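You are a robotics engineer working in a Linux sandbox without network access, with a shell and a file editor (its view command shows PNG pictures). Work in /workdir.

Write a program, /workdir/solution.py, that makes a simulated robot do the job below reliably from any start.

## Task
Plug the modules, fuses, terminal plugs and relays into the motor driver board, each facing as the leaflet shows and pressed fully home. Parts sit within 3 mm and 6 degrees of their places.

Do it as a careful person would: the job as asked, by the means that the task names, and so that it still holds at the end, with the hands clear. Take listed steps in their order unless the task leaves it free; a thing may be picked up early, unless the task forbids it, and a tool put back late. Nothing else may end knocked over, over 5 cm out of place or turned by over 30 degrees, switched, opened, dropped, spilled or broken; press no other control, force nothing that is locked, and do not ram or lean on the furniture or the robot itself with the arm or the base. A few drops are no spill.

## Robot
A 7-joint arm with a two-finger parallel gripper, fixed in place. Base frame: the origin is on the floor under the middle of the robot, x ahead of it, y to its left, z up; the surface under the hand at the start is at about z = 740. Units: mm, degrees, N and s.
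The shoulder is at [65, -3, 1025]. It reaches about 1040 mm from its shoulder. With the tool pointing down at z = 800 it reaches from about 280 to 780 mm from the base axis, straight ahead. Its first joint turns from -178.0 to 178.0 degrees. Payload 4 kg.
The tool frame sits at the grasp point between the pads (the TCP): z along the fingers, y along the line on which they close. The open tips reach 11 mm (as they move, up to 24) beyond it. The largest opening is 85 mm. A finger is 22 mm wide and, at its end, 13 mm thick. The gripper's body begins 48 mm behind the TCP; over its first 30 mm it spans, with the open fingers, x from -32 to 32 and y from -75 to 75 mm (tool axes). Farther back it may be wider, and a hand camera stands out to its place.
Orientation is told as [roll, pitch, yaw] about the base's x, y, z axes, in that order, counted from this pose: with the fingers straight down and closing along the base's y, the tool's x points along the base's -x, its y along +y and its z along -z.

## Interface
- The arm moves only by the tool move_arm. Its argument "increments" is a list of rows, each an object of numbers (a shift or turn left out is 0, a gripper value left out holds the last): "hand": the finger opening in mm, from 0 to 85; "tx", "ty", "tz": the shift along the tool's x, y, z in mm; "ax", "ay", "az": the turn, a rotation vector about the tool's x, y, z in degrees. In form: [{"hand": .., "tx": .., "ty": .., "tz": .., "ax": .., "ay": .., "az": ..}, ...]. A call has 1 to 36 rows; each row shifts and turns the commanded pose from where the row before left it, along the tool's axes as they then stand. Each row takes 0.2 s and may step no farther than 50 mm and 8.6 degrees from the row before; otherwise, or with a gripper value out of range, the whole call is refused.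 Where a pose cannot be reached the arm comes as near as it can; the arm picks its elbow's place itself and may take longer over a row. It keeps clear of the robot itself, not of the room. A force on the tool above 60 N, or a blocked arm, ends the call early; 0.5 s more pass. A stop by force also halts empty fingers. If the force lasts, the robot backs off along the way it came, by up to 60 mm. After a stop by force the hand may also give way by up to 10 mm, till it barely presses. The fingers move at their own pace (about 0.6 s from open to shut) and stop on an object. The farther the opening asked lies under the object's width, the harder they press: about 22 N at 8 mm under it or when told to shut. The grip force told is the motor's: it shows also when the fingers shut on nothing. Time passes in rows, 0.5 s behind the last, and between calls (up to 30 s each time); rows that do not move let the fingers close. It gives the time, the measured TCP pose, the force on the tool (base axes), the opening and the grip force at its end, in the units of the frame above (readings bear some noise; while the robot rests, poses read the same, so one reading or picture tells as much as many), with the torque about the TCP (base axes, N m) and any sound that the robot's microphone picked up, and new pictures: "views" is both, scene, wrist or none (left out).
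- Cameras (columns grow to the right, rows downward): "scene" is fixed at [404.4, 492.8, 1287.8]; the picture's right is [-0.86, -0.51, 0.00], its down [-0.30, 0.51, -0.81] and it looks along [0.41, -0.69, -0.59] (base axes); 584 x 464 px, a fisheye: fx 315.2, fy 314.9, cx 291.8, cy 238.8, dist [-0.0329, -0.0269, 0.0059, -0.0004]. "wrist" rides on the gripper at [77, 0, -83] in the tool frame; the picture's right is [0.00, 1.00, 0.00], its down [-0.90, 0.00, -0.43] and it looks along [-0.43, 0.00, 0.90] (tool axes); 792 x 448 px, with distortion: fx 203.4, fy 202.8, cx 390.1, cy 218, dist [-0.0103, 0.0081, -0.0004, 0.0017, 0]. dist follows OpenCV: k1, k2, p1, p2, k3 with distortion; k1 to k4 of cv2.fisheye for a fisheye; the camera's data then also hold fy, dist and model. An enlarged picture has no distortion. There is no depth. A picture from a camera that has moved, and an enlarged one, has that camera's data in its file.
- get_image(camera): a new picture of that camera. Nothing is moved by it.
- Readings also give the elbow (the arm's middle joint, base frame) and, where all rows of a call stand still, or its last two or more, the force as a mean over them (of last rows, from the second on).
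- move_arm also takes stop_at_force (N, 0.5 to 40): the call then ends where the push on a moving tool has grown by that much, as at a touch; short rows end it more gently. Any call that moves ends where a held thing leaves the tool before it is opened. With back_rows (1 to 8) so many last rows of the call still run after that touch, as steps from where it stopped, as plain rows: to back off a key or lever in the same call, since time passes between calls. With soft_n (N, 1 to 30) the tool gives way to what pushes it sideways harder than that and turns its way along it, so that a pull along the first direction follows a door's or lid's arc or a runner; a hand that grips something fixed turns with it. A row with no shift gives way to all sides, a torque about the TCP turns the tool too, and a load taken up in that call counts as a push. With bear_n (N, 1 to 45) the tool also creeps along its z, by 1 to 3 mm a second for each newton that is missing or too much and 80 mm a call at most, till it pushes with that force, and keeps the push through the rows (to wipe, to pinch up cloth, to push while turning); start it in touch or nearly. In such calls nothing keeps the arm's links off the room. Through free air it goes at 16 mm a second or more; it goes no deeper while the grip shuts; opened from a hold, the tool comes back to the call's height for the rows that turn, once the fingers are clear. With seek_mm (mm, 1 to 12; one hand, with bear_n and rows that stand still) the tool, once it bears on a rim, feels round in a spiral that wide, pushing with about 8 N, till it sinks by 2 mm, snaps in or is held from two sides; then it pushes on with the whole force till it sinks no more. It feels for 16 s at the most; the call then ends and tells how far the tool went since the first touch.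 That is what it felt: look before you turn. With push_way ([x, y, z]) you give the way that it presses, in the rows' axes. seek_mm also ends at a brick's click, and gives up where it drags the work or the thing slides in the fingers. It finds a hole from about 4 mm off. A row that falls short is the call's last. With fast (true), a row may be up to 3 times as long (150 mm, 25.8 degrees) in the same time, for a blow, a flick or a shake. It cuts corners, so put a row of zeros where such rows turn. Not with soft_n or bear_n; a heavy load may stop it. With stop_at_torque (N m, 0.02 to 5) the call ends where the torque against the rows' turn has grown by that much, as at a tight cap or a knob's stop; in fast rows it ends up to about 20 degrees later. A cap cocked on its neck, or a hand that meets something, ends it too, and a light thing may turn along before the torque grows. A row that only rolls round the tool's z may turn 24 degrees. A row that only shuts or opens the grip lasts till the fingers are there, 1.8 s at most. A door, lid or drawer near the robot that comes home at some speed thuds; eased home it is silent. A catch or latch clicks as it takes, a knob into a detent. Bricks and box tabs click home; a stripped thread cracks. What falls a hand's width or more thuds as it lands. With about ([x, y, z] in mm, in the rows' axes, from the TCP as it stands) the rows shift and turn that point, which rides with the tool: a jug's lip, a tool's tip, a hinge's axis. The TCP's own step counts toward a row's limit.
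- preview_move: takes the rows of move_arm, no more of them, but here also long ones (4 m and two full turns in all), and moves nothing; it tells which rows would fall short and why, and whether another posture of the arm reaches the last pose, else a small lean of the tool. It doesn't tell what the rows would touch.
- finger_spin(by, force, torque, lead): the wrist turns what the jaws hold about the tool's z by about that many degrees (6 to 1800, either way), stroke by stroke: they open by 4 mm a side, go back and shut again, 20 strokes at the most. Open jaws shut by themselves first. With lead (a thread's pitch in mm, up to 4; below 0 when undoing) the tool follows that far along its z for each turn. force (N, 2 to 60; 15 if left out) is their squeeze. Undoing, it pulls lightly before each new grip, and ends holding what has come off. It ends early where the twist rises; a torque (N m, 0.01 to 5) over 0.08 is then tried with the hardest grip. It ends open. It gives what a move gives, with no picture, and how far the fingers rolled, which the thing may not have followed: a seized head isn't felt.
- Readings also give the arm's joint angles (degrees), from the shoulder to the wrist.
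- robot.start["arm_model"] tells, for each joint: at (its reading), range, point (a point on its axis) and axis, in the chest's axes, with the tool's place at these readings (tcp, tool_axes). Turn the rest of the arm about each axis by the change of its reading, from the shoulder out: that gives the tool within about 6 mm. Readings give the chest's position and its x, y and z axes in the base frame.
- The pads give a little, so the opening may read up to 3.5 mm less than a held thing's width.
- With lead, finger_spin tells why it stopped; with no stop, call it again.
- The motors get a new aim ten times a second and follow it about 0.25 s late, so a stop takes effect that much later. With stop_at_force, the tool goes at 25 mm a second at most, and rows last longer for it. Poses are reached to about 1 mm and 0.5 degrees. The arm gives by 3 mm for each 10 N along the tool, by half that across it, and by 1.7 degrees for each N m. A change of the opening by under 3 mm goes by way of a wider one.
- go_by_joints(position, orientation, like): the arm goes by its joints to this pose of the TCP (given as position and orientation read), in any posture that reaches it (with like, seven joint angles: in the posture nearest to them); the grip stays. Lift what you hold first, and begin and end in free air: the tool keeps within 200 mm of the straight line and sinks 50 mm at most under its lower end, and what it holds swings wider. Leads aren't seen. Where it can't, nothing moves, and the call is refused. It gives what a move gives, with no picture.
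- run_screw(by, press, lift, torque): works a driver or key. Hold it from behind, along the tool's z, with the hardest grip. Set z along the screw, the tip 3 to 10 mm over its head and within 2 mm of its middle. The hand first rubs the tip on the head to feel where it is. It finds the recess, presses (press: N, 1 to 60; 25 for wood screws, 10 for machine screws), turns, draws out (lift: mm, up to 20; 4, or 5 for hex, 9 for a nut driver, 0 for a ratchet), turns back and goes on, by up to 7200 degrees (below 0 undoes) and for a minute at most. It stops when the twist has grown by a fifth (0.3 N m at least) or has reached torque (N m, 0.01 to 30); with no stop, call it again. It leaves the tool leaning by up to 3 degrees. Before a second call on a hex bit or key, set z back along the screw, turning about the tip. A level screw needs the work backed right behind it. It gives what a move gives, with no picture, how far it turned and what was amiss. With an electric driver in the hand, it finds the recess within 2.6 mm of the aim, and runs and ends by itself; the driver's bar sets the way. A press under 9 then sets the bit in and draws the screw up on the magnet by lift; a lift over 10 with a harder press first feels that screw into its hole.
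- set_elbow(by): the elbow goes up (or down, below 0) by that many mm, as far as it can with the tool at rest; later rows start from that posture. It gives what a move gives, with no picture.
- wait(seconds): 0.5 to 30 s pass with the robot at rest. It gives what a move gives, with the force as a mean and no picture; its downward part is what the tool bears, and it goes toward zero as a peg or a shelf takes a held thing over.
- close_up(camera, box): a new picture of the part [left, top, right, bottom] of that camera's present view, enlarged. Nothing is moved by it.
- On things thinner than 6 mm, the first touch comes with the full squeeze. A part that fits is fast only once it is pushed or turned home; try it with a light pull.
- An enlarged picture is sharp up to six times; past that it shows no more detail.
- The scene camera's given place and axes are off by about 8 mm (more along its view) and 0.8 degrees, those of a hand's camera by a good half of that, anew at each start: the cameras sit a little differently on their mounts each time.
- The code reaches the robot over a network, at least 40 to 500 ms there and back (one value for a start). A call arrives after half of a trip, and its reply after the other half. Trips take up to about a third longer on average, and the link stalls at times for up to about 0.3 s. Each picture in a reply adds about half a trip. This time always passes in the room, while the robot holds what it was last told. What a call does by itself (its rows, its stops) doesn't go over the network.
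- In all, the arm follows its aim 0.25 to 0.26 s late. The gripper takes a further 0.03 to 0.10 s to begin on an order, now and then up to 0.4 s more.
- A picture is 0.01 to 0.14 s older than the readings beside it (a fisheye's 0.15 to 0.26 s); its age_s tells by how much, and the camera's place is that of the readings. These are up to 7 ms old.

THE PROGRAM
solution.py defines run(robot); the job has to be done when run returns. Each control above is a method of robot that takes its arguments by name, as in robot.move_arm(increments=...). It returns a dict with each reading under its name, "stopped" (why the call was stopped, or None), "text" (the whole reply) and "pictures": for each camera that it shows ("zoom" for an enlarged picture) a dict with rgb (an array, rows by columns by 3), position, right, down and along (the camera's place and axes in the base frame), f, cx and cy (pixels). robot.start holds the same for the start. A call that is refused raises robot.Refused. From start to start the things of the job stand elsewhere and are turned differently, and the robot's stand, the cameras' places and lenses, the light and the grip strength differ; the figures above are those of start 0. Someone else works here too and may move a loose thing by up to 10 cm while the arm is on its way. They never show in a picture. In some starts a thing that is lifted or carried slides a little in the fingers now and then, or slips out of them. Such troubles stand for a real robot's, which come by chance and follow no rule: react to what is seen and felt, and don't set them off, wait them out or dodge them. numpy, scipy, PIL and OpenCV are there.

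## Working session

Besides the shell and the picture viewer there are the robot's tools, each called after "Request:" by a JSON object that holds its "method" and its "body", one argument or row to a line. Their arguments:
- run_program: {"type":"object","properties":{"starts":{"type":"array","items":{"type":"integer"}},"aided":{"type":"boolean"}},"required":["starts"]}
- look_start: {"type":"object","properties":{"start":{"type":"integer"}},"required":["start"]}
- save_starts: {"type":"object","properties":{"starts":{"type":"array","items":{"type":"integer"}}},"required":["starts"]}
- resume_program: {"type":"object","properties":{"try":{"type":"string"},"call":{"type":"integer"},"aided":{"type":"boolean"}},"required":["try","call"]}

Start 0 reads:
time: 0.0
position: [279.4, 365.3, 1006.9]
orientation: [0.0, 0.0, 0.0]
ft_force: [0.7, -0.1, 0.4]
torque: [-0.02, 0.03, 0.01]
opening: 85.1
finger_force: 0.1
joint angles: [56.9, 18.2, -2.6, 92.0, 0.9, 69.8, 120.3]
elbow: [135.5, 104.9, 1425.2]
chest position: [-0.0, 0.1, 1024.9]
chest axes: [[1.0, 0.0, 0.0], [0.0, 1.0, 0.0], [0.0, 0.0, 1.0]]
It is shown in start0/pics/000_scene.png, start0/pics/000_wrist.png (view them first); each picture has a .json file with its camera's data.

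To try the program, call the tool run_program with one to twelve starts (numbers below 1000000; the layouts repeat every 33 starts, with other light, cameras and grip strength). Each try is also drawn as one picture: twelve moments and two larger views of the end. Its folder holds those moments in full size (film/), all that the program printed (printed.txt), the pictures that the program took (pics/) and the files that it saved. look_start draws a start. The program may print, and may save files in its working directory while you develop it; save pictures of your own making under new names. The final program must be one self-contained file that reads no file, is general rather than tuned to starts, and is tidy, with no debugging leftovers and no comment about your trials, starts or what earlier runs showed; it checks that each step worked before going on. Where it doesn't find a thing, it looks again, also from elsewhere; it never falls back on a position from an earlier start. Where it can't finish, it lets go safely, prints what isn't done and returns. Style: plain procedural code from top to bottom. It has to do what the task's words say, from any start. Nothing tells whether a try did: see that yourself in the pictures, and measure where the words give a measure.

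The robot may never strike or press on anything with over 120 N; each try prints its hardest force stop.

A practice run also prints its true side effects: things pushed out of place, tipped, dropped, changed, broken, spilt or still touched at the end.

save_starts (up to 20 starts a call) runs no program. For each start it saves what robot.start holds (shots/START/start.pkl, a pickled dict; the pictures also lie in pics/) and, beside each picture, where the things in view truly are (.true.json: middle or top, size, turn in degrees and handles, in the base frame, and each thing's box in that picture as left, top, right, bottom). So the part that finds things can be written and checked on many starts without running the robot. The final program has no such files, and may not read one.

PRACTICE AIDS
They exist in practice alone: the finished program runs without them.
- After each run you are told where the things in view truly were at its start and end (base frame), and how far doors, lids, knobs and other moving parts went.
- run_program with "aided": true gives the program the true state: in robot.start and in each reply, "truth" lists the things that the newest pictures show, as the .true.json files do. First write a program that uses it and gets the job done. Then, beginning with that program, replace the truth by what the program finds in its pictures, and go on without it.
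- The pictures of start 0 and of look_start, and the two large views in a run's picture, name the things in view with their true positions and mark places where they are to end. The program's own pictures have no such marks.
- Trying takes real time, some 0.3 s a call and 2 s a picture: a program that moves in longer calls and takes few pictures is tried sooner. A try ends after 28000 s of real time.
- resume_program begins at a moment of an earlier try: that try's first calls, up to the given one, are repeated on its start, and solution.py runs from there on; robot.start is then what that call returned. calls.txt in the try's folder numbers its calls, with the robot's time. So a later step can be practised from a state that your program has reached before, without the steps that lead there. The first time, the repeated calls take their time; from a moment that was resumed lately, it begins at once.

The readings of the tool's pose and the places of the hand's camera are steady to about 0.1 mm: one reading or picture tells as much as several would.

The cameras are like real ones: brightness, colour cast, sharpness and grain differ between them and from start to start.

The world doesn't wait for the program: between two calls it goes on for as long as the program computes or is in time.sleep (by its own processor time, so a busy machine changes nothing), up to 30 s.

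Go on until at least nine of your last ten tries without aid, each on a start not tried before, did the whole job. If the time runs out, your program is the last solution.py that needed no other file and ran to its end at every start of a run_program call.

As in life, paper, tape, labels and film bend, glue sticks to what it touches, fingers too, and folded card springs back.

```bash
cd /workdir; ls -laR . | head -50; cat start0/pics/*.json; nproc; free -g; python3 -c "import cv2, scipy, numpy; print(cv2.__version__, scipy.__version__, numpy.__version__)"
```

```text
.:
total 16
drwxr-xr-x  4 agent agent 4096 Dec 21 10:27 .
drwxr-xr-x 22 root  root  4096 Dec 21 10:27 ..
drwxr-xr-x  2 agent agent 4096 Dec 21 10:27 pics
drwxr-xr-x  3 agent agent 4096 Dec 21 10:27 start0

./pics:
total 8
drwxr-xr-x 2 agent agent 4096 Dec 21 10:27 .
drwxr-xr-x 4 agent agent 4096 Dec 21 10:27 ..

./start0:
total 12
drwxr-xr-x 3 agent agent 4096 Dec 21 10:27 .
drwxr-xr-x 4 agent agent 4096 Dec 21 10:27 ..
drwxr-xr-x 2 agent agent 4096 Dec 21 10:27 pics

./start0/pics:
total 764
drwxr-xr-x 2 agent agent   4096 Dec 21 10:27 .
drwxr-xr-x 3 agent agent   4096 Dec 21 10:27 ..
-rw-r--r-- 1 agent agent    272 Jan  1  1970 000_scene.json
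-rw-r--r-- 1 agent agent 355195 Jan  1  1970 000_scene.png
-rw-r--r-- 1 agent agent    274 Jan  1  1970 000_wrist.json
-rw-r--r-- 1 agent agent 405600 Jan  1  1970 000_wrist.png
{"position": [404.4, 492.8, 1287.8], "right": [-0.8578, -0.514, 0.0], "down": [-0.3049, 0.5089, -0.805], "along": [0.4138, -0.6905, -0.5932], "f": 315.2, "cx": 291.8, "cy": 238.8, "fy": 314.9, "dist": [-0.0329, -0.0269, 0.0059, -0.0004], "model": "fisheye", "age_s": 0.21}{"position": [202.6, 364.5, 1089.2], "right": [-0.0005, 1.0, -0.0006], "down": [0.9033, 0.0006, 0.4292], "along": [0.4292, -0.0003, -0.9033], "f": 203.4, "cx": 390.1, "cy": 218.0, "fy": 202.8, "dist": [-0.0103, 0.0081, -0.0004, 0.0017, 0], "model": "radial", "age_s": 0.029}2
               total        used        free      shared  buff/cache   available
Mem:               3           0           3           0           0           3
Swap:              0           0           0
4.12.0 1.16.1 2.3.5
```

View /workdir/start0/pics/000_scene.png

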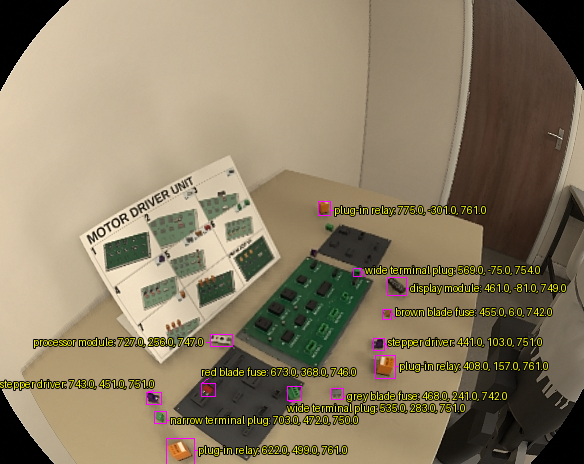

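View /workdir/start0/pics/000_wrist.png

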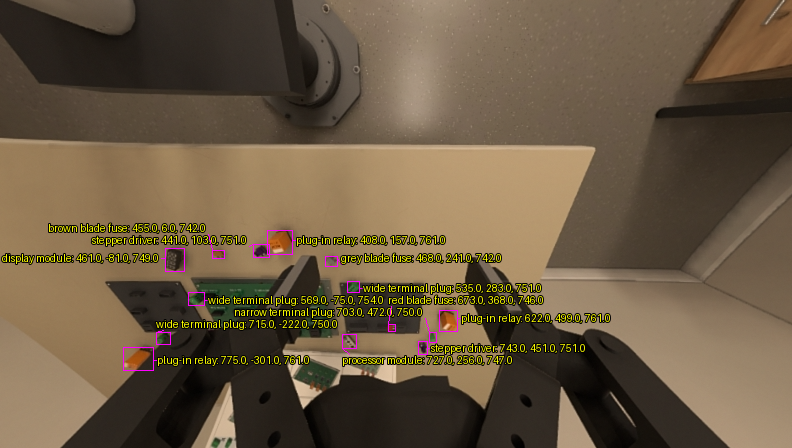

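Request:
{"method": "save_starts", "body": {
  "starts": [0,1,2,3,4,5,6,7,8,9,10,11,12,13,14,15,16,17,18,19]
}}

```text
shots/0: start.pkl, pics/000_scene.true.json, pics/000_wrist.true.json
shots/1: start.pkl, pics/000_scene.true.json, pics/000_wrist.true.json
shots/2: start.pkl, pics/000_scene.true.json, pics/000_wrist.true.json
shots/3: start.pkl, pics/000_scene.true.json, pics/000_wrist.true.json
shots/4: start.pkl, pics/000_scene.true.json, pics/000_wrist.true.json
shots/5: start.pkl, pics/000_scene.true.json, pics/000_wrist.true.json
shots/6: start.pkl, pics/000_scene.true.json, pics/000_wrist.true.json
shots/7: start.pkl, pics/000_scene.true.json, pics/000_wrist.true.json
shots/8: start.pkl, pics/000_scene.true.json, pics/000_wrist.true.json
shots/9: start.pkl, pics/000_scene.true.json, pics/000_wrist.true.json
shots/10: start.pkl, pics/000_scene.true.json, pics/000_wrist.true.json
shots/11: start.pkl, pics/000_scene.true.json, pics/000_wrist.true.json
shots/12: start.pkl, pics/000_scene.true.json, pics/000_wrist.true.json
shots/13: start.pkl, pics/000_scene.true.json, pics/000_wrist.true.json
shots/14: start.pkl, pics/000_scene.true.json, pics/000_wrist.true.json
shots/15: start.pkl, pics/000_scene.true.json, pics/000_wrist.true.json
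shots/16: start.pkl, pics/000_scene.true.json, pics/000_wrist.true.json
shots/17: start.pkl, pics/000_scene.true.json, pics/000_wrist.true.json
shots/18: start.pkl, pics/000_scene.true.json, pics/000_wrist.true.json
shots/19: start.pkl, pics/000_scene.true.json, pics/000_wrist.true.json
```

```bash
cd /workdir; ls shots/0 shots/0/pics; python3 -c "
import json,pickle
d=json.load(open('shots/0/pics/000_scene.true.json'))
for x in d if isinstance(d,list) else d.items(): print(x)
s=pickle.load(open('shots/0/start.pkl','rb'))
for k,v in s.items():
    if k!='pictures': print(k,v)
for k,v in s['pictures'].items(): print(k,{a:(b if a!='rgb' else b.shape) for a,b in v.items()})
"
```

```text
shots/0:
pics
start.pkl

shots/0/pics:
000_scene.json
000_scene.png
000_scene.true.json
000_wrist.json
000_wrist.png
000_wrist.true.json
('time_s', 0.0)
('things', [{'name': 'plug-in relay', 'centre': [622.0, 499.0, 761.0], 'size': [22.0, 28.0, 42.0], 'yaw': 155.0, 'tilt': 0, 'foot_top_z': [740.0, 782.0], 'box': [166, 438, 194, 464]}, {'name': 'plug-in relay', 'centre': [408.0, 157.0, 761.0], 'size': [22.0, 28.0, 42.0], 'yaw': -77.0, 'tilt': 0, 'foot_top_z': [740.0, 782.0], 'box': [375, 355, 395, 378]}, {'name': 'plug-in relay', 'centre': [775.0, -301.0, 761.0], 'size': [22.0, 28.0, 42.0], 'yaw': 145.0, 'tilt': 0, 'foot_top_z': [740.0, 782.0], 'box': [318, 201, 330, 215]}, {'name': 'stepper driver', 'centre': [441.0, 103.0, 751.0], 'size': [20.0, 16.0, 22.0], 'yaw': -149.0, 'tilt': 0, 'foot_top_z': [740.0, 762.0], 'box': [373, 338, 384, 350]}, {'name': 'stepper driver', 'centre': [743.0, 451.0, 751.0], 'size': [20.0, 16.0, 22.0], 'yaw': 32.0, 'tilt': 0, 'foot_top_z': [740.0, 762.0], 'box': [146, 392, 161, 404]}, {'name': 'wide terminal plug', 'centre': [535.0, 283.0, 751.0], 'size': [20.0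, 14.0, 20.0], 'yaw': 142.0, 'tilt': 90, 'foot_top_z': [744.0, 758.0], 'box': [287, 386, 301, 400]}, {'name': 'wide terminal plug', 'centre': [569.0, -75.0, 754.0], 'size': [20.0, 14.0, 20.0], 'yaw': -158.0, 'tilt': 0, 'foot_top_z': [744.0, 764.0], 'box': [353, 268, 361, 276]}, {'name': 'wide terminal plug', 'centre': [715.0, -222.0, 750.0], 'size': [20.0, 14.0, 20.0], 'yaw': 178.0, 'tilt': 0, 'foot_top_z': [740.0, 760.0]}, {'name': 'display module', 'centre': [461.0, -81.0, 749.0], 'size': [50.0, 19.0, 18.0], 'yaw': -29.0, 'tilt': 0, 'foot_top_z': [740.0, 757.0], 'box': [387, 277, 406, 295]}, {'name': 'processor module', 'centre': [727.0, 256.0, 747.0], 'size': [46.0, 18.0, 14.0], 'yaw': -156.0, 'tilt': 0, 'foot_top_z': [740.0, 754.0], 'box': [210, 334, 232, 346]}, {'name': 'narrow terminal plug', 'centre': [703.0, 472.0, 750.0], 'size': [10.0, 14.0, 20.0], 'yaw': 19.0, 'tilt': 0, 'foot_top_z': [740.0, 760.0], 'box': [154, 411, 166, 423]}, {'name': 'red blade fuse', 'centre': [673.0, 368.0, 746.0], 'size': [19.0, 5.0, 19.0], 'yaw': -1.0, 'tilt': 87, 'foot_top_z': [743.0, 749.0], 'box': [201, 383, 215, 396]}, {'name': 'brown blade fuse', 'centre': [455.0, 6.0, 742.0], 'size': [19.0, 5.0, 19.0], 'yaw': -87.0, 'tilt': 87, 'foot_top_z': [739.0, 745.0], 'box': [382, 309, 391, 319]}, {'name': 'grey blade fuse', 'centre': [468.0, 241.0, 742.0], 'size': [19.0, 5.0, 19.0], 'yaw': 35.0, 'tilt': 87, 'foot_top_z': [739.0, 745.0], 'box': [331, 388, 343, 399]}])
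stopped None
text time: 0.0
position: [279.4, 365.3, 1006.9]
orientation: [0.0, 0.0, 0.0]
ft_force: [0.7, -0.1, 0.4]
torque: [-0.02, 0.03, 0.01]
opening: 85.1
finger_force: 0.1
joint angles: [56.9, 18.2, -2.6, 92.0, 0.9, 69.8, 120.3]
elbow: [135.5, 104.9, 1425.2]
chest position: [-0.0, 0.1, 1024.9]
chest axes: [[1.0, 0.0, 0.0], [0.0, 1.0, 0.0], [0.0, 0.0, 1.0]]
time 0.0
position [279.4, 365.3, 1006.9]
orientation [0.0, 0.0, 0.0]
ft_force [0.7, -0.1, 0.4]
torque [-0.02, 0.03, 0.01]
opening 85.1
finger_force 0.1
joint angles [56.9, 18.2, -2.6, 92.0, 0.9, 69.8, 120.3]
elbow [135.5, 104.9, 1425.2]
chest position [-0.0, 0.1, 1024.9]
chest axes [[1.0, 0.0, 0.0], [0.0, 1.0, 0.0], [0.0, 0.0, 1.0]]
arm_model {'at': [56.91, 18.22, -2.63, 91.96, 0.88, 69.83, 120.3], 'range': [[-175.0, 175.0], [-126.0, 126.0], [-175.0, 175.0], [2.0, 145.0], [-175.0, 175.0], [-117.0, 117.0], [-175.0, 175.0]], 'point': [[60.0, 0.0, -128.4], [64.5, -2.9, 0.0], [105.8, 48.7, 199.8], [136.2, 107.1, 399.7], [229.4, 279.2, 328.0], [279.4, 365.2, 291.5], [279.3, 365.3, 124.0]], 'axis': [[0.0, 0.0, 1.0], [-0.8378, 0.546, 0.0], [-0.1708, -0.262, -0.9498], [-0.8607, 0.509, 0.0143], [-0.4736, -0.8105, 0.3446], [-0.8634, 0.5045, 0.0], [-0.0001, -0.0001, 1.0]], 'slides': [False, False, False, False, False, False, False], 'tcp': [279.3, 365.3, -18.0], 'tool_axes': [[-1.0, 0.0, -0.0001], [0.0, 1.0, 0.0001], [0.0001, 0.0001, -1.0]]}
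scene {'position': array([ 404.4,  492.8, 1287.8]), 'right': array([-0.8578, -0.514 ,  0.    ]), 'down': array([-0.3049,  0.5089, -0.805 ]), 'along': array([ 0.4138, -0.6905, -0.5932]), 'f': 315.2, 'cx': 291.8, 'cy': 238.8, 'fy': 314.9, 'dist': array([-0.0329, -0.0269,  0.0059, -0.0004]), 'model': 'fisheye', 'age_s': 0.21, 'rgb': (464, 584, 3)}
wrist {'position': array([ 202.6,  364.5, 1089.2]), 'right': array([-5.e-04,  1.e+00, -6.e-04]), 'down': array([9.033e-01, 6.000e-04, 4.292e-01]), 'along': array([ 4.292e-01, -3.000e-04, -9.033e-01]), 'f': 203.4, 'cx': 390.1, 'cy': 218.0, 'fy': 202.8, 'dist': array([-0.0103,  0.0081, -0.0004,  0.0017,  0.    ]), 'model': 'radial', 'age_s': 0.029, 'rgb': (448, 792, 3)}
```

```bash
cd /workdir; python3 -c "
import json,pickle
for i in range(20):
    d=json.load(open(f'shots/{i}/pics/000_scene.true.json'))
    w=json.load(open(f'shots/{i}/pics/000_wrist.true.json'))
    s=pickle.load(open(f'shots/{i}/start.pkl','rb'))
    print(i,s['position'],s['orientation'],s['pictures']['scene']['position'],len(d['things']),len(w['things']), [k for k in d if k not in('things','time_s')])
    if i<6:
      for t in d['things']: print('    ',t['name'],t['centre'],t['size'],t['yaw'],t['tilt'],t['foot_top_z'],[k for k in t if k not in ('name','centre','size','yaw','tilt','foot_top_z','box')])
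"
python3 -c "
import cv2,numpy as np
ims=[cv2.imread(f'/workdir/shots/{i}/pics/000_scene.png') for i in range(1,10)]
print([i.shape for i in ims])
ims=[cv2.resize(i,(584,464)) for i in ims]
cv2.imwrite('/workdir/m.png',np.vstack([np.hstack(ims[j*3:j*3+3]) for j in range(3)]))
"
```

```text
0 [279.4, 365.3, 1006.9] [0.0, 0.0, 0.0] [ 404.4  492.8 1287.8] 14 14 []
     plug-in relay [622.0, 499.0, 761.0] [22.0, 28.0, 42.0] 155.0 0 [740.0, 782.0] []
     plug-in relay [408.0, 157.0, 761.0] [22.0, 28.0, 42.0] -77.0 0 [740.0, 782.0] []
     plug-in relay [775.0, -301.0, 761.0] [22.0, 28.0, 42.0] 145.0 0 [740.0, 782.0] []
     stepper driver [441.0, 103.0, 751.0] [20.0, 16.0, 22.0] -149.0 0 [740.0, 762.0] []
     stepper driver [743.0, 451.0, 751.0] [20.0, 16.0, 22.0] 32.0 0 [740.0, 762.0] []
     wide terminal plug [535.0, 283.0, 751.0] [20.0, 14.0, 20.0] 142.0 90 [744.0, 758.0] []
     wide terminal plug [569.0, -75.0, 754.0] [20.0, 14.0, 20.0] -158.0 0 [744.0, 764.0] []
     wide terminal plug [715.0, -222.0, 750.0] [20.0, 14.0, 20.0] 178.0 0 [740.0, 760.0] []
     display module [461.0, -81.0, 749.0] [50.0, 19.0, 18.0] -29.0 0 [740.0, 757.0] []
     processor module [727.0, 256.0, 747.0] [46.0, 18.0, 14.0] -156.0 0 [740.0, 754.0] []
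     narrow terminal plug [703.0, 472.0, 750.0] [10.0, 14.0, 20.0] 19.0 0 [740.0, 760.0] []
     red blade fuse [673.0, 368.0, 746.0] [19.0, 5.0, 19.0] -1.0 87 [743.0, 749.0] []
     brown blade fuse [455.0, 6.0, 742.0] [19.0, 5.0, 19.0] -87.0 87 [739.0, 745.0] []
     grey blade fuse [468.0, 241.0, 742.0] [19.0, 5.0, 19.0] 35.0 87 [739.0, 745.0] []
1 [264.7, 375.9, 1068.9] [0.1, 0.0, 0.0] [ 406.   645.6 1286. ] 15 15 []
     plug-in relay [767.0, 406.0, 761.0] [22.0, 28.0, 42.0] 63.0 0 [740.0, 782.0] []
     plug-in relay [619.0, 556.0, 761.0] [22.0, 28.0, 42.0] 53.0 0 [740.0, 782.0] []
     plug-in relay [538.0, -66.0, 765.0] [22.0, 28.0, 42.0] -56.0 0 [744.0, 786.0] []
     stepper driver [489.0, 129.0, 751.0] [20.0, 16.0, 22.0] 4.0 0 [740.0, 762.0] []
     stepper driver [465.0, 294.0, 751.0] [20.0, 16.0, 22.0] 64.0 0 [740.0, 762.0] []
     stepper driver [622.0, -63.0, 755.0] [20.0, 16.0, 22.0] 101.0 0 [744.0, 766.0] []
     wide terminal plug [446.0, 413.0, 750.0] [20.0, 14.0, 20.0] 116.0 0 [740.0, 760.0] []
     wide terminal plug [600.0, -311.0, 750.0] [20.0, 14.0, 20.0] -12.0 0 [740.0, 760.0] []
     wide terminal plug [422.0, -131.0, 750.0] [20.0, 14.0, 20.0] -123.0 0 [740.0, 760.0] []
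     display module [562.0, -127.0, 755.0] [50.0, 19.0, 18.0] 87.0 0 [746.0, 764.0] []
     processor module [392.0, 309.0, 747.0] [46.0, 18.0, 14.0] 111.0 0 [740.0, 754.0] []
     narrow terminal plug [774.0, 284.0, 750.0] [10.0, 14.0, 20.0] -86.0 0 [740.0, 760.0] []
     red blade fuse [429.0, 515.0, 742.0] [19.0, 5.0, 19.0] -175.0 87 [739.0, 745.0] []
     brown blade fuse [705.0, -249.0, 742.0] [19.0, 5.0, 19.0] 121.0 87 [739.0, 745.0] []
     grey blade fuse [640.0, 410.0, 746.0] [19.0, 5.0, 19.0] 106.0 87 [743.0, 749.0] []
2 [419.3, 285.5, 1017.5] [0.0, 0.0, 0.0] [ 218.4 -493.6 1289.4] 15 15 []
     plug-in relay [697.0, 177.0, 761.0] [22.0, 28.0, 42.0] -153.0 0 [740.0, 782.0] []
     plug-in relay [676.0, 37.0, 761.0] [22.0, 28.0, 42.0] -22.0 0 [740.0, 782.0] []
     plug-in relay [393.0, -17.0, 761.0] [22.0, 28.0, 42.0] 41.0 0 [740.0, 782.0] []
     stepper driver [388.0, 197.0, 751.0] [20.0, 16.0, 22.0] 8.0 0 [740.0, 762.0] []
     stepper driver [528.0, 441.0, 751.0] [20.0, 16.0, 22.0] -42.0 0 [740.0, 762.0] []
     stepper driver [461.0, -376.0, 751.0] [20.0, 16.0, 22.0] -168.0 0 [740.0, 762.0] []
     wide terminal plug [591.0, 438.0, 750.0] [20.0, 14.0, 20.0] 53.0 0 [740.0, 760.0] []
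     wide terminal plug [547.0, -207.0, 754.0] [20.0, 14.0, 20.0] -99.0 0 [744.0, 764.0] []
     wide terminal plug [357.0, -142.0, 750.0] [20.0, 14.0, 20.0] -118.0 0 [740.0, 760.0] []
     display module [607.0, -171.0, 753.0] [50.0, 19.0, 18.0] -152.0 0 [744.0, 761.0] []
     processor module [360.0, 110.0, 747.0] [46.0, 18.0, 14.0] 97.0 0 [740.0, 754.0] []
     narrow terminal plug [707.0, 324.0, 750.0] [10.0, 14.0, 20.0] -134.0 0 [740.0, 760.0] []
     red blade fuse [546.0, 318.0, 746.0] [19.0, 5.0, 19.0] -56.0 87 [743.0, 749.0] []
     brown blade fuse [667.0, -187.0, 742.0] [19.0, 5.0, 19.0] 72.0 87 [739.0, 745.0] []
     grey blade fuse [744.0, 301.0, 742.0] [19.0, 5.0, 19.0] -60.0 87 [739.0, 745.0] []
3 [452.0, 84.7, 1048.8] [0.0, 0.0, 0.0] [ 229.  -490.  1296.7] 16 16 []
     plug-in relay [725.0, 377.0, 761.0] [22.0, 28.0, 42.0] -113.0 0 [740.0, 782.0] []
     plug-in relay [590.0, 247.0, 758.0] [22.0, 28.0, 42.0] 90.0 90 [744.0, 772.0] []
     plug-in relay [349.0, -297.0, 761.0] [22.0, 28.0, 42.0] -78.0 0 [740.0, 782.0] []
     stepper driver [603.0, 339.0, 755.0] [20.0, 16.0, 22.0] -114.0 0 [744.0, 766.0] []
     stepper driver [381.0, -64.0, 751.0] [20.0, 16.0, 22.0] 130.0 0 [740.0, 762.0] []
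     stepper driver [411.0, -285.0, 751.0] [20.0, 16.0, 22.0] -88.0 0 [740.0, 762.0] []
     wide terminal plug [591.0, 294.0, 754.0] [20.0, 14.0, 20.0] -158.0 0 [744.0, 764.0] []
     wide terminal plug [677.0, -68.0, 750.0] [20.0, 14.0, 20.0] -139.0 0 [740.0, 760.0] []
     wide terminal plug [683.0, 13.0, 750.0] [20.0, 14.0, 20.0] 14.0 0 [740.0, 760.0] []
     display module [729.0, -336.0, 749.0] [50.0, 19.0, 18.0] -169.0 0 [740.0, 757.0] []
     processor module [680.0, 221.0, 747.0] [46.0, 18.0, 14.0] -40.0 0 [740.0, 754.0] []
     narrow terminal plug [504.0, 153.0, 754.0] [10.0, 14.0, 20.0] -111.0 0 [744.0, 764.0] []
     red blade fuse [473.0, 236.0, 744.0] [19.0, 5.0, 19.0] 92.0 68 [738.0, 750.0] []
     brown blade fuse [644.0, -185.0, 745.0] [19.0, 5.0, 19.0] -93.0 86 [739.0, 751.0] []
     grey blade fuse [684.0, 152.0, 742.0] [19.0, 5.0, 19.0] -120.0 87 [739.0, 745.0] []
     leaflet [840.0, 22.0, 873.0] [420.0, 193.0, 265.0] -93.0 0 [740.0, 1005.0] []
4 [521.8, 151.5, 983.5] [0.0, 0.0, 0.0] [ 406.5 -646.6 1445.2] 14 14 []
     plug-in relay [497.0, 367.0, 765.0] [22.0, 28.0, 42.0] -19.0 0 [744.0, 786.0] []
     plug-in relay [419.0, 262.0, 761.0] [22.0, 28.0, 42.0] -125.0 0 [740.0, 782.0] []
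     plug-in relay [691.0, 272.0, 751.0] [22.0, 28.0, 42.0] 176.0 90 [740.0, 761.0] []
     stepper driver [792.0, 479.0, 751.0] [20.0, 16.0, 22.0] -148.0 0 [740.0, 762.0] []
     stepper driver [380.0, 469.0, 751.0] [20.0, 16.0, 22.0] 146.0 0 [740.0, 762.0] []
     stepper driver [699.0, 53.0, 747.0] [20.0, 16.0, 22.0] 129.0 104 [737.0, 757.0] []
     wide terminal plug [665.0, 444.0, 750.0] [20.0, 14.0, 20.0] -15.0 0 [740.0, 760.0] []
     wide terminal plug [656.0, -128.0, 750.0] [20.0, 14.0, 20.0] 166.0 90 [740.0, 759.0] []
     display module [505.0, -187.0, 749.0] [50.0, 19.0, 18.0] 122.0 0 [740.0, 757.0] []
     processor module [326.0, 431.0, 747.0] [46.0, 18.0, 14.0] -91.0 0 [740.0, 754.0] []
     red blade fuse [429.0, 372.0, 742.0] [19.0, 5.0, 19.0] -162.0 87 [739.0, 745.0] []
     brown blade fuse [590.0, -45.0, 746.0] [19.0, 5.0, 19.0] 73.0 87 [743.0, 749.0] []
     grey blade fuse [593.0, 440.0, 746.0] [19.0, 5.0, 19.0] -78.0 87 [743.0, 749.0] []
     leaflet [845.0, 208.0, 873.0] [420.0, 193.0, 265.0] -97.0 0 [740.0, 1005.0] []
5 [423.1, 199.8, 1064.1] [0.0, 0.0, 0.0] [  57.1  644.5 1288. ] 15 15 []
     plug-in relay [734.0, 366.0, 761.0] [22.0, 28.0, 42.0] -161.0 0 [740.0, 782.0] []
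     plug-in relay [552.0, 252.0, 765.0] [22.0, 28.0, 42.0] -92.0 0 [744.0, 786.0] []
     plug-in relay [377.0, 45.0, 761.0] [22.0, 28.0, 42.0] -87.0 0 [740.0, 782.0] []
     stepper driver [483.0, 416.0, 755.0] [20.0, 16.0, 22.0] 125.0 0 [744.0, 766.0] []
     stepper driver [713.0, 228.0, 751.0] [20.0, 16.0, 22.0] 22.0 0 [740.0, 762.0] []
     stepper driver [532.0, -104.0, 751.0] [20.0, 16.0, 22.0] -90.0 80 [739.0, 764.0] []
     wide terminal plug [392.0, 178.0, 750.0] [20.0, 14.0, 20.0] 146.0 0 [740.0, 760.0] []
     wide terminal plug [438.0, -33.0, 750.0] [20.0, 14.0, 20.0] 171.0 0 [740.0, 760.0] []
     wide terminal plug [688.0, -131.0, 750.0] [20.0, 14.0, 20.0] -146.0 0 [740.0, 760.0] []
     display module [712.0, 114.0, 749.0] [50.0, 19.0, 18.0] -92.0 0 [740.0, 757.0] []
     processor module [692.0, 428.0, 747.0] [46.0, 18.0, 14.0] -131.0 0 [740.0, 754.0] []
     narrow terminal plug [448.0, 280.0, 750.0] [10.0, 14.0, 20.0] -59.0 0 [740.0, 760.0] []
     red blade fuse [364.0, 276.0, 742.0] [19.0, 5.0, 19.0] 138.0 87 [739.0, 745.0] []
     brown blade fuse [476.0, -260.0, 745.0] [19.0, 5.0, 19.0] -25.0 95 [740.0, 750.0] []
     grey blade fuse [421.0, 90.0, 742.0] [19.0, 5.0, 19.0] 120.0 87 [739.0, 745.0] []
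6 [168.1, 405.5, 992.5] [0.0, 0.0, 0.0] [ 224.1  642.2 1447.6] 14 14 []
7 [350.7, 297.4, 1014.7] [0.1, 0.0, 0.0] [ 396.1 -491.2 1289.3] 15 15 []
8 [274.9, 368.7, 1055.3] [0.0, 0.0, 0.0] [ 406.1 -495.6 1290.7] 15 15 []
9 [543.3, 15.2, 1004.8] [0.0, 0.0, 0.0] [ 224.8  649.5 1283.4] 16 16 []
10 [178.7, 393.6, 1011.6] [0.0, 0.0, 0.0] [ 227.5  645.3 1447.7] 14 14 []
11 [478.7, 78.3, 1092.1] [0.0, 0.0, 0.0] [  49.7 -493.3 1448.9] 15 15 []
12 [481.6, -251.5, 1013.9] [0.0, 0.0, 0.0] [ 402.9  490.  1291.4] 15 15 []
13 [507.7, -72.7, 1032.6] [0.0, 0.0, 0.0] [ 400.  -489.6 1292.2] 16 16 []
14 [480.0, 50.6, 1079.4] [0.0, 0.0, 0.0] [ 219.4 -639.5 1293.9] 13 13 []
15 [458.6, 33.0, 1027.7] [0.0, 0.0, 0.0] [  50.3  644.3 1444.6] 16 16 []
16 [543.3, 9.7, 1006.8] [0.0, 0.0, 0.0] [ 225.2  486.3 1293.4] 16 16 []
17 [479.0, -171.0, 1006.2] [0.0, 0.0, 0.0] [ 408.1  644.  1290.5] 14 14 []
18 [459.1, 27.0, 1085.6] [0.0, 0.0, 0.0] [ 407.7  498.7 1286.4] 15 15 []
19 [370.5, -316.5, 1064.4] [0.0, 0.0, 0.0] [ 405.4  496.  1284.7] 15 15 []
[(464, 584, 3), (464, 584, 3), (464, 584, 3), (464, 584, 3), (464, 584, 3), (464, 584, 3), (464, 584, 3), (464, 584, 3), (464, 584, 3)]
```

View /workdir/m.png

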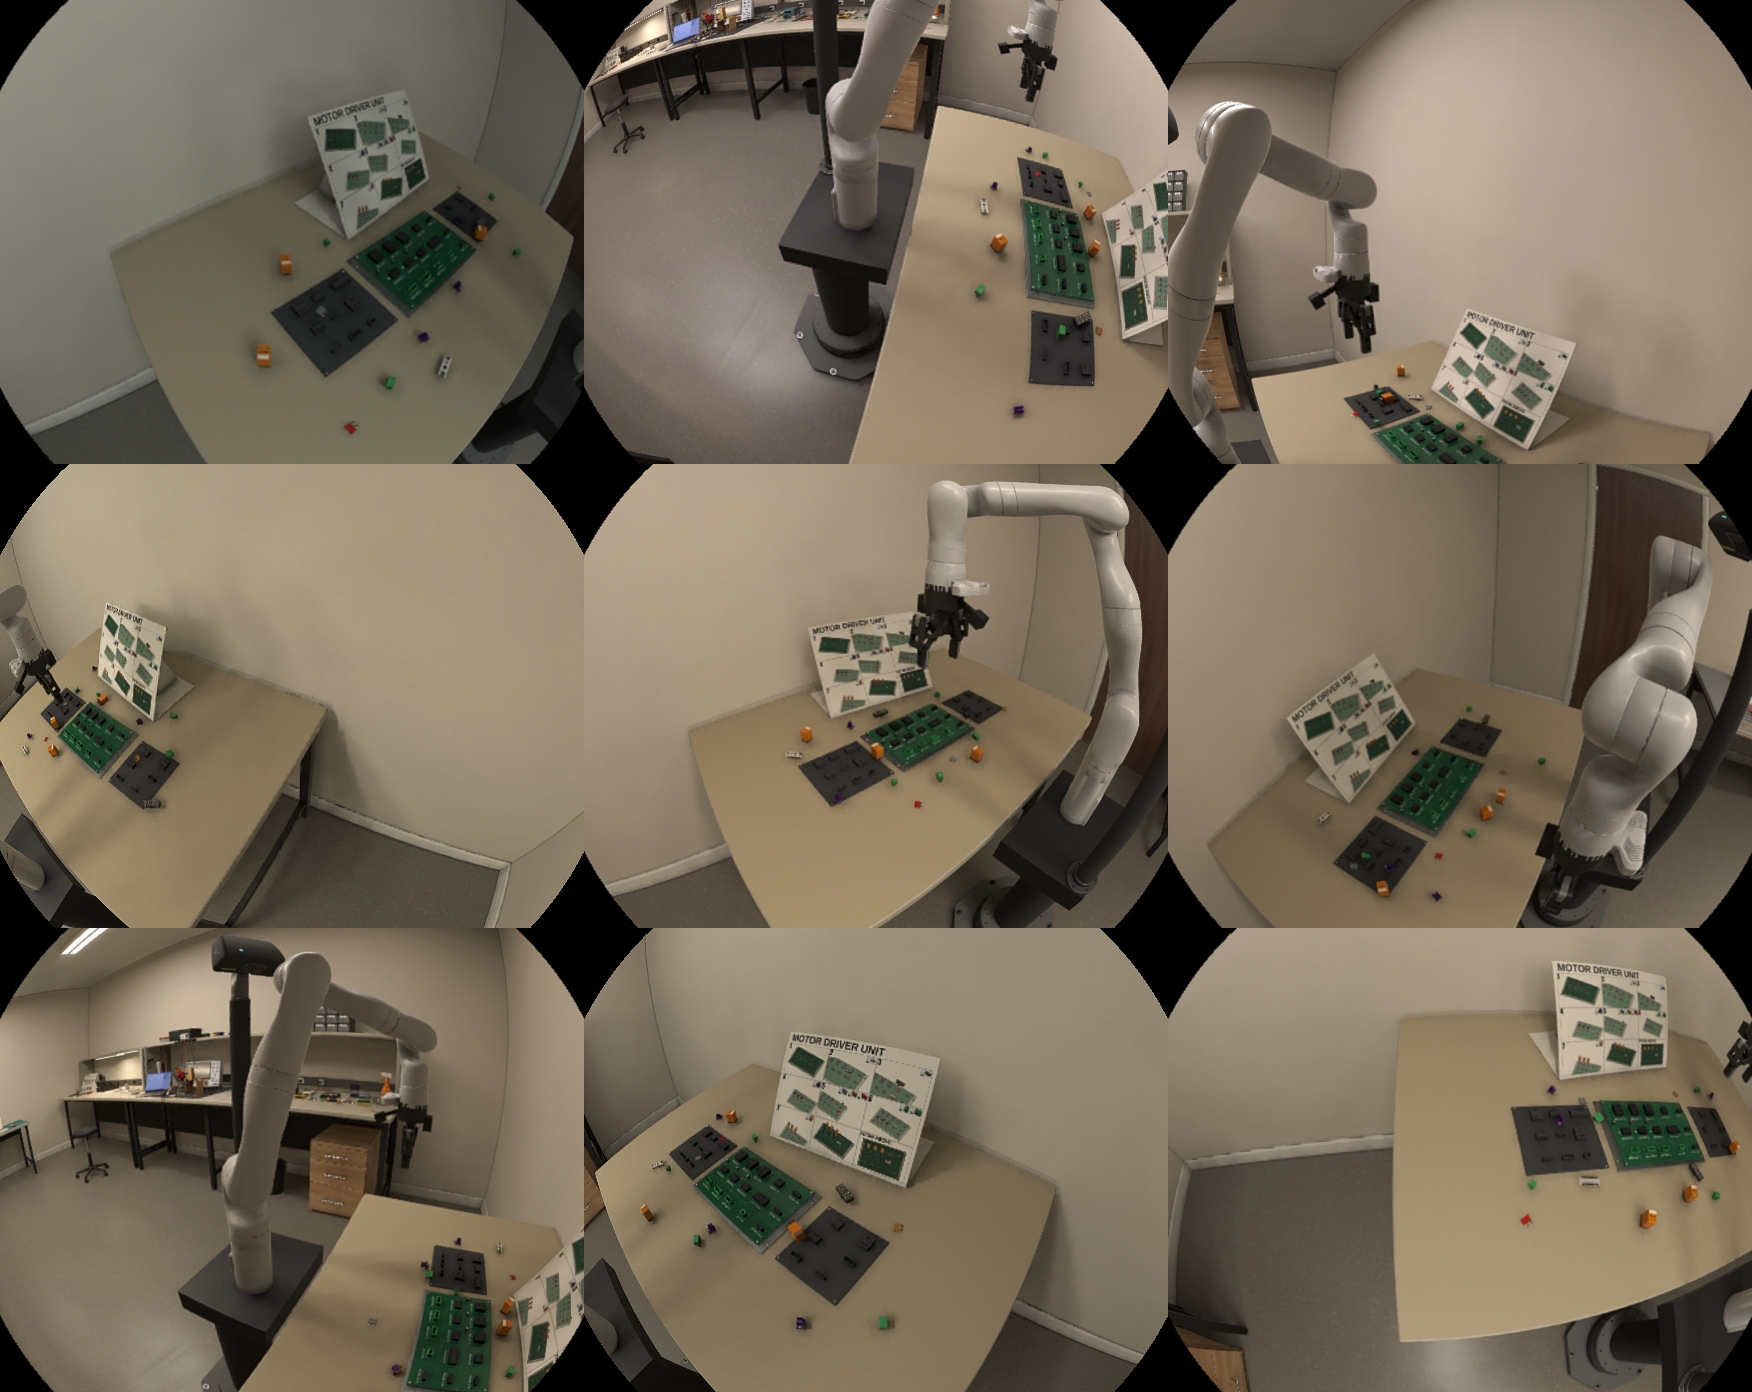

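```bash
mkdir -p /workdir/dev && cd /workdir && cat > dev/base.py <<'EOF'
import numpy as np, cv2, pickle, time
from scipy.spatial.transform import Rotation as Rot
R0=np.diag([-1.,1,-1])
def Rof(o): return Rot.from_euler('xyz',o,degrees=True).as_matrix()@R0
def Oof(R): return Rot.from_matrix(R@R0).as_euler('xyz',degrees=True)
class S: pass
def init(robot):
    S.r=robot; S.last=robot.start; S.n=0
def pose(): return np.array(S.last['position'],float),Rof(S.last['orientation'])
def rows_to(p0,Ra,p1,Rb,step=45,ang=8,hand=None):
    rv=Rot.from_matrix(Ra.T@Rb).as_rotvec()
    n=max(1,int(np.ceil(np.linalg.norm(p1-p0)/step)),int(np.ceil(np.degrees(np.linalg.norm(rv))/ang)))
    rows=[];R=Ra
    for i in range(n):
        t=R.T@(p1-p0)/n; a=np.degrees(rv)/n
        row=dict(tx=t[0],ty=t[1],tz=t[2],ax=a[0],ay=a[1],az=a[2])
        row={k:float(v) for k,v in row.items()}
        if hand is not None: row['hand']=hand
        rows.append(row); R=R@Rot.from_rotvec(rv/n).as_matrix()
    return rows
def go(p,R,hand=None,**kw):
    p0,Ra=pose()
    rows=rows_to(p0,Ra,np.array(p,float),R,hand=hand)
    for i in range(0,len(rows),36):
        S.last=S.r.move_arm(increments=rows[i:i+36],**kw)
    return S.last
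def save(name,pic):
    pickle.dump(dict(pic=pic,pos=S.last['position'],ori=S.last['orientation']),open(name+'.pkl','wb'))
CAMP=np.array([77.,0,-83]); 
def cam_pose(target,dist,yaw=0,tilt=0):
    # camera axis tilted by tilt from straight down
    R=Rof([0,25.4-tilt,yaw])
    al=R@np.array([-0.429,0,0.903])
    return np.array(target)-al*dist-R@CAMP,R
EOF
cat dev/base.py > solution.py; cat >> solution.py <<'EOF'
def run(robot):
    init(robot)
    p,R=cam_pose([830,22,875],330,0,55)
    print(p,Oof(R))
    r=go(p,R,views='wrist'); print(r['text']); print({k:v for k,v in r.items() if k not in('text','pictures')})
    save('leaf',r['pictures']['wrist'])
    z=robot.close_up(camera='wrist',box=[250,110,540,320]); print(z['text'])
    print({k:(v if k!='rgb' else v.shape) for k,v in z['pictures']['zoom'].items()})
    save('leafz',z['pictures']['zoom'])
    for i,b in enumerate([[250,110,380,210],[340,110,470,210],[420,110,550,210],[250,180,380,280],[340,180,470,280],[420,180,550,280],[250,240,380,340],[340,240,470,340],[420,240,550,340]]):
        z=robot.close_up(camera='wrist',box=b); save('leafz%d'%i,z['pictures']['zoom'])
        print({k:(v if k!='rgb' else v.shape) for k,v in z['pictures']['zoom'].items()})
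    p,R=cam_pose([550,0,745],300,0,0)
    r=go(p,R,views='wrist'); print(r['text'])
    for b in [[250,110,540,320],[0,0,792,448],[330,100,462,330],[200,150,600,250]]:
        z=robot.close_up(camera='wrist',box=b)
        print({k:(v if k!='rgb' else v.shape) for k,v in z['pictures']['zoom'].items()})
EOF
```

```text
(no output)
```

Request:
{"method": "run_program", "body": {
  "starts": [3],
  "aided": true
}}

```text
start 3: the program ran to its end; ended at 7 s after 16 calls; force stops 0; side effects: none; picture: runs/002_start3/film.png
truly, at the start (base frame, mm): plug-in relay middle [725.0, 377.0, 761.0], turned -113.0 degrees; plug-in relay middle [590.0, 247.0, 758.0], turned 90.0 degrees; plug-in relay middle [349.0, -297.0, 761.0], turned -78.0 degrees; stepper driver middle [603.0, 339.0, 755.0], turned -114.0 degrees; stepper driver middle [381.0, -64.0, 751.0], turned 130.0 degrees; stepper driver middle [411.0, -285.0, 751.0], turned -88.0 degrees; wide terminal plug middle [591.0, 294.0, 754.0], turned -158.0 degrees; wide terminal plug middle [677.0, -68.0, 750.0], turned -139.0 degrees; wide terminal plug middle [683.0, 13.0, 750.0], turned 14.0 degrees; display module middle [729.0, -336.0, 749.0], turned -169.0 degrees; processor module middle [680.0, 221.0, 747.0], turned -40.0 degrees; narrow terminal plug middle [504.0, 153.0, 754.0], turned -111.0 degrees; red blade fuse middle [473.0, 236.0, 744.0], turned 92.0 degrees; brown blade fuse middle [644.0, -185.0, 745.0], turned -93.0 degrees; grey blade fuse middle [684.0, 152.0, 742.0], turned -120.0 degrees; leaflet middle [840.0, 22.0, 873.0], turned -93.0 degrees
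truly, at the end (base frame, mm): plug-in relay middle [725.0, 377.0, 761.0], turned -113.0 degrees; plug-in relay middle [590.0, 247.0, 758.0], turned 90.0 degrees; plug-in relay middle [349.0, -297.0, 761.0], turned -78.0 degrees; stepper driver middle [603.0, 339.0, 755.0], turned -114.0 degrees; stepper driver middle [381.0, -64.0, 751.0], turned 130.0 degrees; stepper driver middle [411.0, -285.0, 751.0], turned -88.0 degrees; wide terminal plug middle [591.0, 294.0, 754.0], turned -158.0 degrees; wide terminal plug middle [677.0, -68.0, 750.0], turned -139.0 degrees; wide terminal plug middle [683.0, 13.0, 750.0], turned 14.0 degrees; display module middle [729.0, -336.0, 749.0], turned -169.0 degrees; processor module middle [680.0, 221.0, 747.0], turned -40.0 degrees; narrow terminal plug middle [504.0, 153.0, 754.0], turned -111.0 degrees; red blade fuse middle [473.0, 236.0, 744.0], turned 92.0 degrees; brown blade fuse middle [644.0, -185.0, 745.0], turned -93.0 degrees; leaflet middle [840.0, 22.0, 873.0], turned -93.0 degrees
3)}
{'position': array([ 560.1,   23.2, 1064.1]), 'right': array([-0.0023,  1.    , -0.0026]), 'down': array([0.5778, 0.0034, 0.8163]), 'along': array([ 8.163e-01,  5.000e-04, -5.778e-01]), 'f': 905.7, 'cx': -26.4, 'cy': 169.6, 'age_s': 0.049, 'rgb': (447, 792, 3)}
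{'position': array([ 560.1,   23.2, 1064.1]), 'right': array([-0.0023,  1.    , -0.0025]), 'down': array([0.5778, 0.0034, 0.8162]), 'along': array([ 8.162e-01,  4.000e-04, -5.778e-01]), 'f': 899.7, 'cx': 730.6, 'cy': -97.6, 'age_s': 0.042, 'rgb': (447, 792, 3)}
{'position': array([ 560.1,   23.2, 1064.1]), 'right': array([-0.0023,  1.    , -0.0025]), 'down': array([0.5778, 0.0034, 0.8162]), 'along': array([ 8.162e-01,  5.000e-04, -5.778e-01]), 'f': 901.2, 'cx': 330.7, 'cy': -97.7, 'age_s': 0.035, 'rgb': (447, 792, 3)}
{'position': array([ 560.1,   23.2, 1064. ]), 'right': array([-0.0023,  1.    , -0.0025]), 'down': array([0.5779, 0.0034, 0.8162]), 'along': array([ 8.162e-01,  5.000e-04, -5.779e-01]), 'f': 903.5, 'cx': -25.3, 'cy': -98.0, 'age_s': 0.048, 'rgb': (447, 792, 3)}
time: 5.9
position: [584.8, -1.4, 937.0]
orientation: [0.0, 25.0, -0.2]
ft_force: [-0.3, -0.1, 1.2]
torque: [0.02, 0.02, -0.01]
opening: 85.0
finger_force: 0.1
joint angles: [-13.6, 61.4, -47.0, 42.7, 32.7, 110.8, 162.6]
elbow: [414.0, -94.8, 1228.6]
joints allow a turn about the tool's z of: [360.0, -20.0]
chest position: [-0.0, 0.1, 1024.9]
chest axes: [[1.0, 0.0, 0.0], [0.0, 1.0, 0.0], [0.0, 0.0, 1.0]]
{'position': array([ 5.5030e+02, -7.0000e-01,  1.0439e+03]), 'right': array([ 0.002 ,  1.    , -0.0015]), 'down': array([ 1.    , -0.0019,  0.007 ]), 'along': array([ 0.007 , -0.0015, -1.    ]), 'f': 429.4, 'cx': 386.8, 'cy': 229.6, 'age_s': 0.038, 'rgb': (447, 792, 3)}
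{'position': array([ 550.3,   -1.1, 1044. ]), 'right': array([ 0.0022,  1.    , -0.0019]), 'down': array([ 1.    , -0.0021,  0.007 ]), 'along': array([ 0.007 , -0.0019, -1.    ]), 'f': 202.3, 'cx': 394.1, 'cy': 217.3, 'age_s': 0.044, 'rgb': (447, 792, 3)}
{'position': array([ 550.3,   -1.2, 1044. ]), 'right': array([ 0.0024,  1.    , -0.002 ]), 'down': array([ 1.    , -0.0023,  0.0071]), 'along': array([ 0.0071, -0.002 , -1.    ]), 'f': 392.8, 'cx': 384.9, 'cy': 229.1, 'age_s': 0.051, 'rgb': (447, 792, 3)}
{'position': array([ 550.3,   -1.2, 1044.1]), 'right': array([ 0.0024,  1.    , -0.002 ]), 'down': array([ 1.    , -0.0023,  0.0072]), 'along': array([ 0.0072, -0.002 , -1.    ]), 'f': 402.0, 'cx': 378.6, 'cy': 259.1, 'age_s': 0.047, 'rgb': (447, 792, 3)}
```

```bash
cd /workdir; ls runs/002_start3 runs/002_start3/pics; head -30 runs/002_start3/printed.txt | cut -c1-600; cat runs/002_start3/calls.txt | cut -c1-200 | head -5
```

```text
runs/002_start3:
calls.txt
film
film.png
leaf.pkl
leafz.pkl
leafz0.pkl
leafz1.pkl
leafz2.pkl
leafz3.pkl
leafz4.pkl
leafz5.pkl
leafz6.pkl
leafz7.pkl
leafz8.pkl
pics
printed.txt
solution.py

runs/002_start3/pics:
000_scene.json
000_scene.png
000_wrist.json
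000_wrist.png
001_wrist.json
001_wrist.png
002_zoom.json
002_zoom.png
003_zoom.json
003_zoom.png
004_zoom.json
004_zoom.png
005_zoom.json
005_zoom.png
006_zoom.json
006_zoom.png
007_zoom.json
007_zoom.png
008_zoom.json
008_zoom.png
009_zoom.json
009_zoom.png
010_zoom.json
010_zoom.png
011_zoom.json
011_zoom.png
012_wrist.json
012_wrist.png
014_zoom.json
014_zoom.png
015_zoom.json
015_zoom.png
016_zoom.json
016_zoom.png
017_zoom.json
017_zoom.png
[ 667.6641505    22.         1030.03888857] [  0.  -29.6   0. ]
time: 1.9
position: [667.8, 23.5, 1030.1]
orientation: [-0.1, -29.1, 0.2]
ft_force: [-0.5, 1.2, 0.1]
torque: [-0.03, 0.03, 0.03]
opening: 85.0
finger_force: 0.0
joint angles: [-30.5, 33.0, -54.8, 86.5, 44.4, 49.7, 144.9]
elbow: [248.8, -119.7, 1380.5]
joints allow a turn about the tool's z of: [360.0, -40.0]
chest position: [-0.1, 0.1, 1024.9]
chest axes: [[1.0, 0.0, 0.0], [0.0, 1.0, 0.0], [0.0, 0.0, 1.0]]
{'stopped': None, 'time': 1.9, 'position': [667.8, 23.5, 1030.1], 'orientation': [-0.1, -29.1, 0.2], 'ft_force': [-0.5, 1.2, 0.1], 'torque': [-0.03, 0.03, 0.03], 'opening': 85.0, 'finger_force': 0.0, 'joint angles': [-30.5, 33.0, -54.8, 86.5, 44.4, 49.7, 144.9], 'elbow': [248.8, -119.7, 1380.5], "joints allow a turn about the tool's z of": [360.0, -40.0], 'chest position': [-0.1, 0.1, 1024.9], 'chest axes': [[1.0, 0.0, 0.0], [0.0, 1.0, 0.0], [0.0, 0.0, 1.0]], 'truth': [{'name': 'plug-in relay', 'centre': [725.0, 377.0, 761.0], 'size': [22.0, 28.0, 42.0], 'yaw': -113.0, 'tilt': 0, 'foot_top_z':
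2.11 times; it has an f, cx and cy of its own
{'position': array([ 560.1,   23.2, 1064.2]), 'right': array([-0.0021,  1.    , -0.0026]), 'down': array([0.5787, 0.0033, 0.8156]), 'along': array([ 8.156e-01,  2.000e-04, -5.787e-01]), 'f': 429.4, 'cx': 386.8, 'cy': 229.6, 'age_s': 0.023, 'rgb': (447, 792, 3)}
{'position': array([ 560.1,   23.2, 1064.1]), 'right': array([-0.002 ,  1.    , -0.0027]), 'down': array([0.5781, 0.0034, 0.816 ]), 'along': array([ 8.160e-01,  1.000e-04, -5.781e-01]), 'f': 901.9, 'cx': 731.1, 'cy': 482.4, 'age_s': 0.045, 'rgb': (447, 792, 3)}
{'position': array([ 560.1,   23.1, 1064. ]), 'right': array([-0.0022,  1.    , -0.0027]), 'down': array([0.5779, 0.0035, 0.8162]), 'along': array([ 8.162e-01,  2.000e-04, -5.779e-01]), 'f': 903.5, 'cx': 330.4, 'cy': 482.4, 'age_s': 0.031, 'rgb': (447, 792, 3)}
{'position': array([ 560. ,   23.2, 1064.1]), 'right': array([-0.0023,  1.    , -0.0027]), 'down': array([0.5778, 0.0035, 0.8162]), 'along': array([ 8.162e-01,  4.000e-04, -5.778e-01]), 'f': 904.9, 'cx': -26.0, 'cy': 482.5, 'age_s': 0.054, 'rgb': (447, 792, 3)}
{'position': array([ 560. ,   23.2, 1064.1]), 'right': array([-0.0024,  1.    , -0.0026]), 'down': array([0.5778, 0.0035, 0.8163]), 'along': array([ 8.163e-01,  4.000e-04, -5.778e-01]), 'f': 901.9, 'cx': 731.1, 'cy': 169.6, 'age_s': 0.024, 'rgb': (447, 792, 3)}
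{'position': array([ 560.1,   23.2, 1064.1]), 'right': array([-0.0023,  1.    , -0.0026]), 'down': array([0.5778, 0.0035, 0.8163]), 'along': array([ 8.163e-01,  4.000e-04, -5.778e-01]), 'f': 904.2, 'cx': 330.1, 'cy': 169.6, 'age_s': 0.047, 'rgb': (447, 792, 3)}
{'position': array([ 560.1,   23.2, 1064.1]), 'right': array([-0.0023,  1.    , -0.0026]), 'down': array([0.5778, 0.0034, 0.8163]), 'along': array([ 8.163e-01,  5.000e-04, -5.778e-01]), 'f': 905.7, 'cx': -26.4, 'cy': 169.6, 'age_s': 0.049, 'rgb': (447, 792, 3)}
{'position': array([ 560.1,   23.2, 1064.1]), 'right': array([-0.0023,  1.    , -0.0025]), 'down': array([0.5778, 0.0034, 0.8162]), 'along': array([ 8.162e-01,  4.000e-04, -5.778e-01]), 'f': 899.7, 'cx': 730.6, 'cy': -97.6, 'age_s': 0.042, 'rgb': (447, 792, 3)}
{'position': array([ 560.1,   23.2, 1064.1]), 'right': array([-0.0023,  1.    , -0.0025]), 'down': array([0.5778, 0.0034, 0.8162]), 'along': array([ 8.162e-01,  5.000e-04, -5.778e-01]), 'f': 901.2, 'cx': 330.7, 'cy': -97.7, 'age_s': 0.035, 'rgb': (447, 792, 3)}
{'position': array([ 560.1,   23.2, 1064. ]), 'right': array([-0.0023,  1.    , -0.0025]), 'down': array([0.5779, 0.0034, 0.8162]), 'along': array([ 8.162e-01,  5.000e-04, -5.779e-01]), 'f': 903.5, 'cx': -25.3, 'cy': -98.0, 'age_s': 0.048, 'rgb': (447, 792, 3)}
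time: 5.9
position: [584.8, -1.4, 937.0]
orientation: [0.0, 25.0, -0.2]
ft_force: [-0.3, -0.1, 1.2]
torque: [0.02, 0.02, -0.01]
1 1.9 s move_arm
2 2.1 s close_up
3 2.3 s close_up
4 2.5 s close_up
5 2.7 s close_up
```

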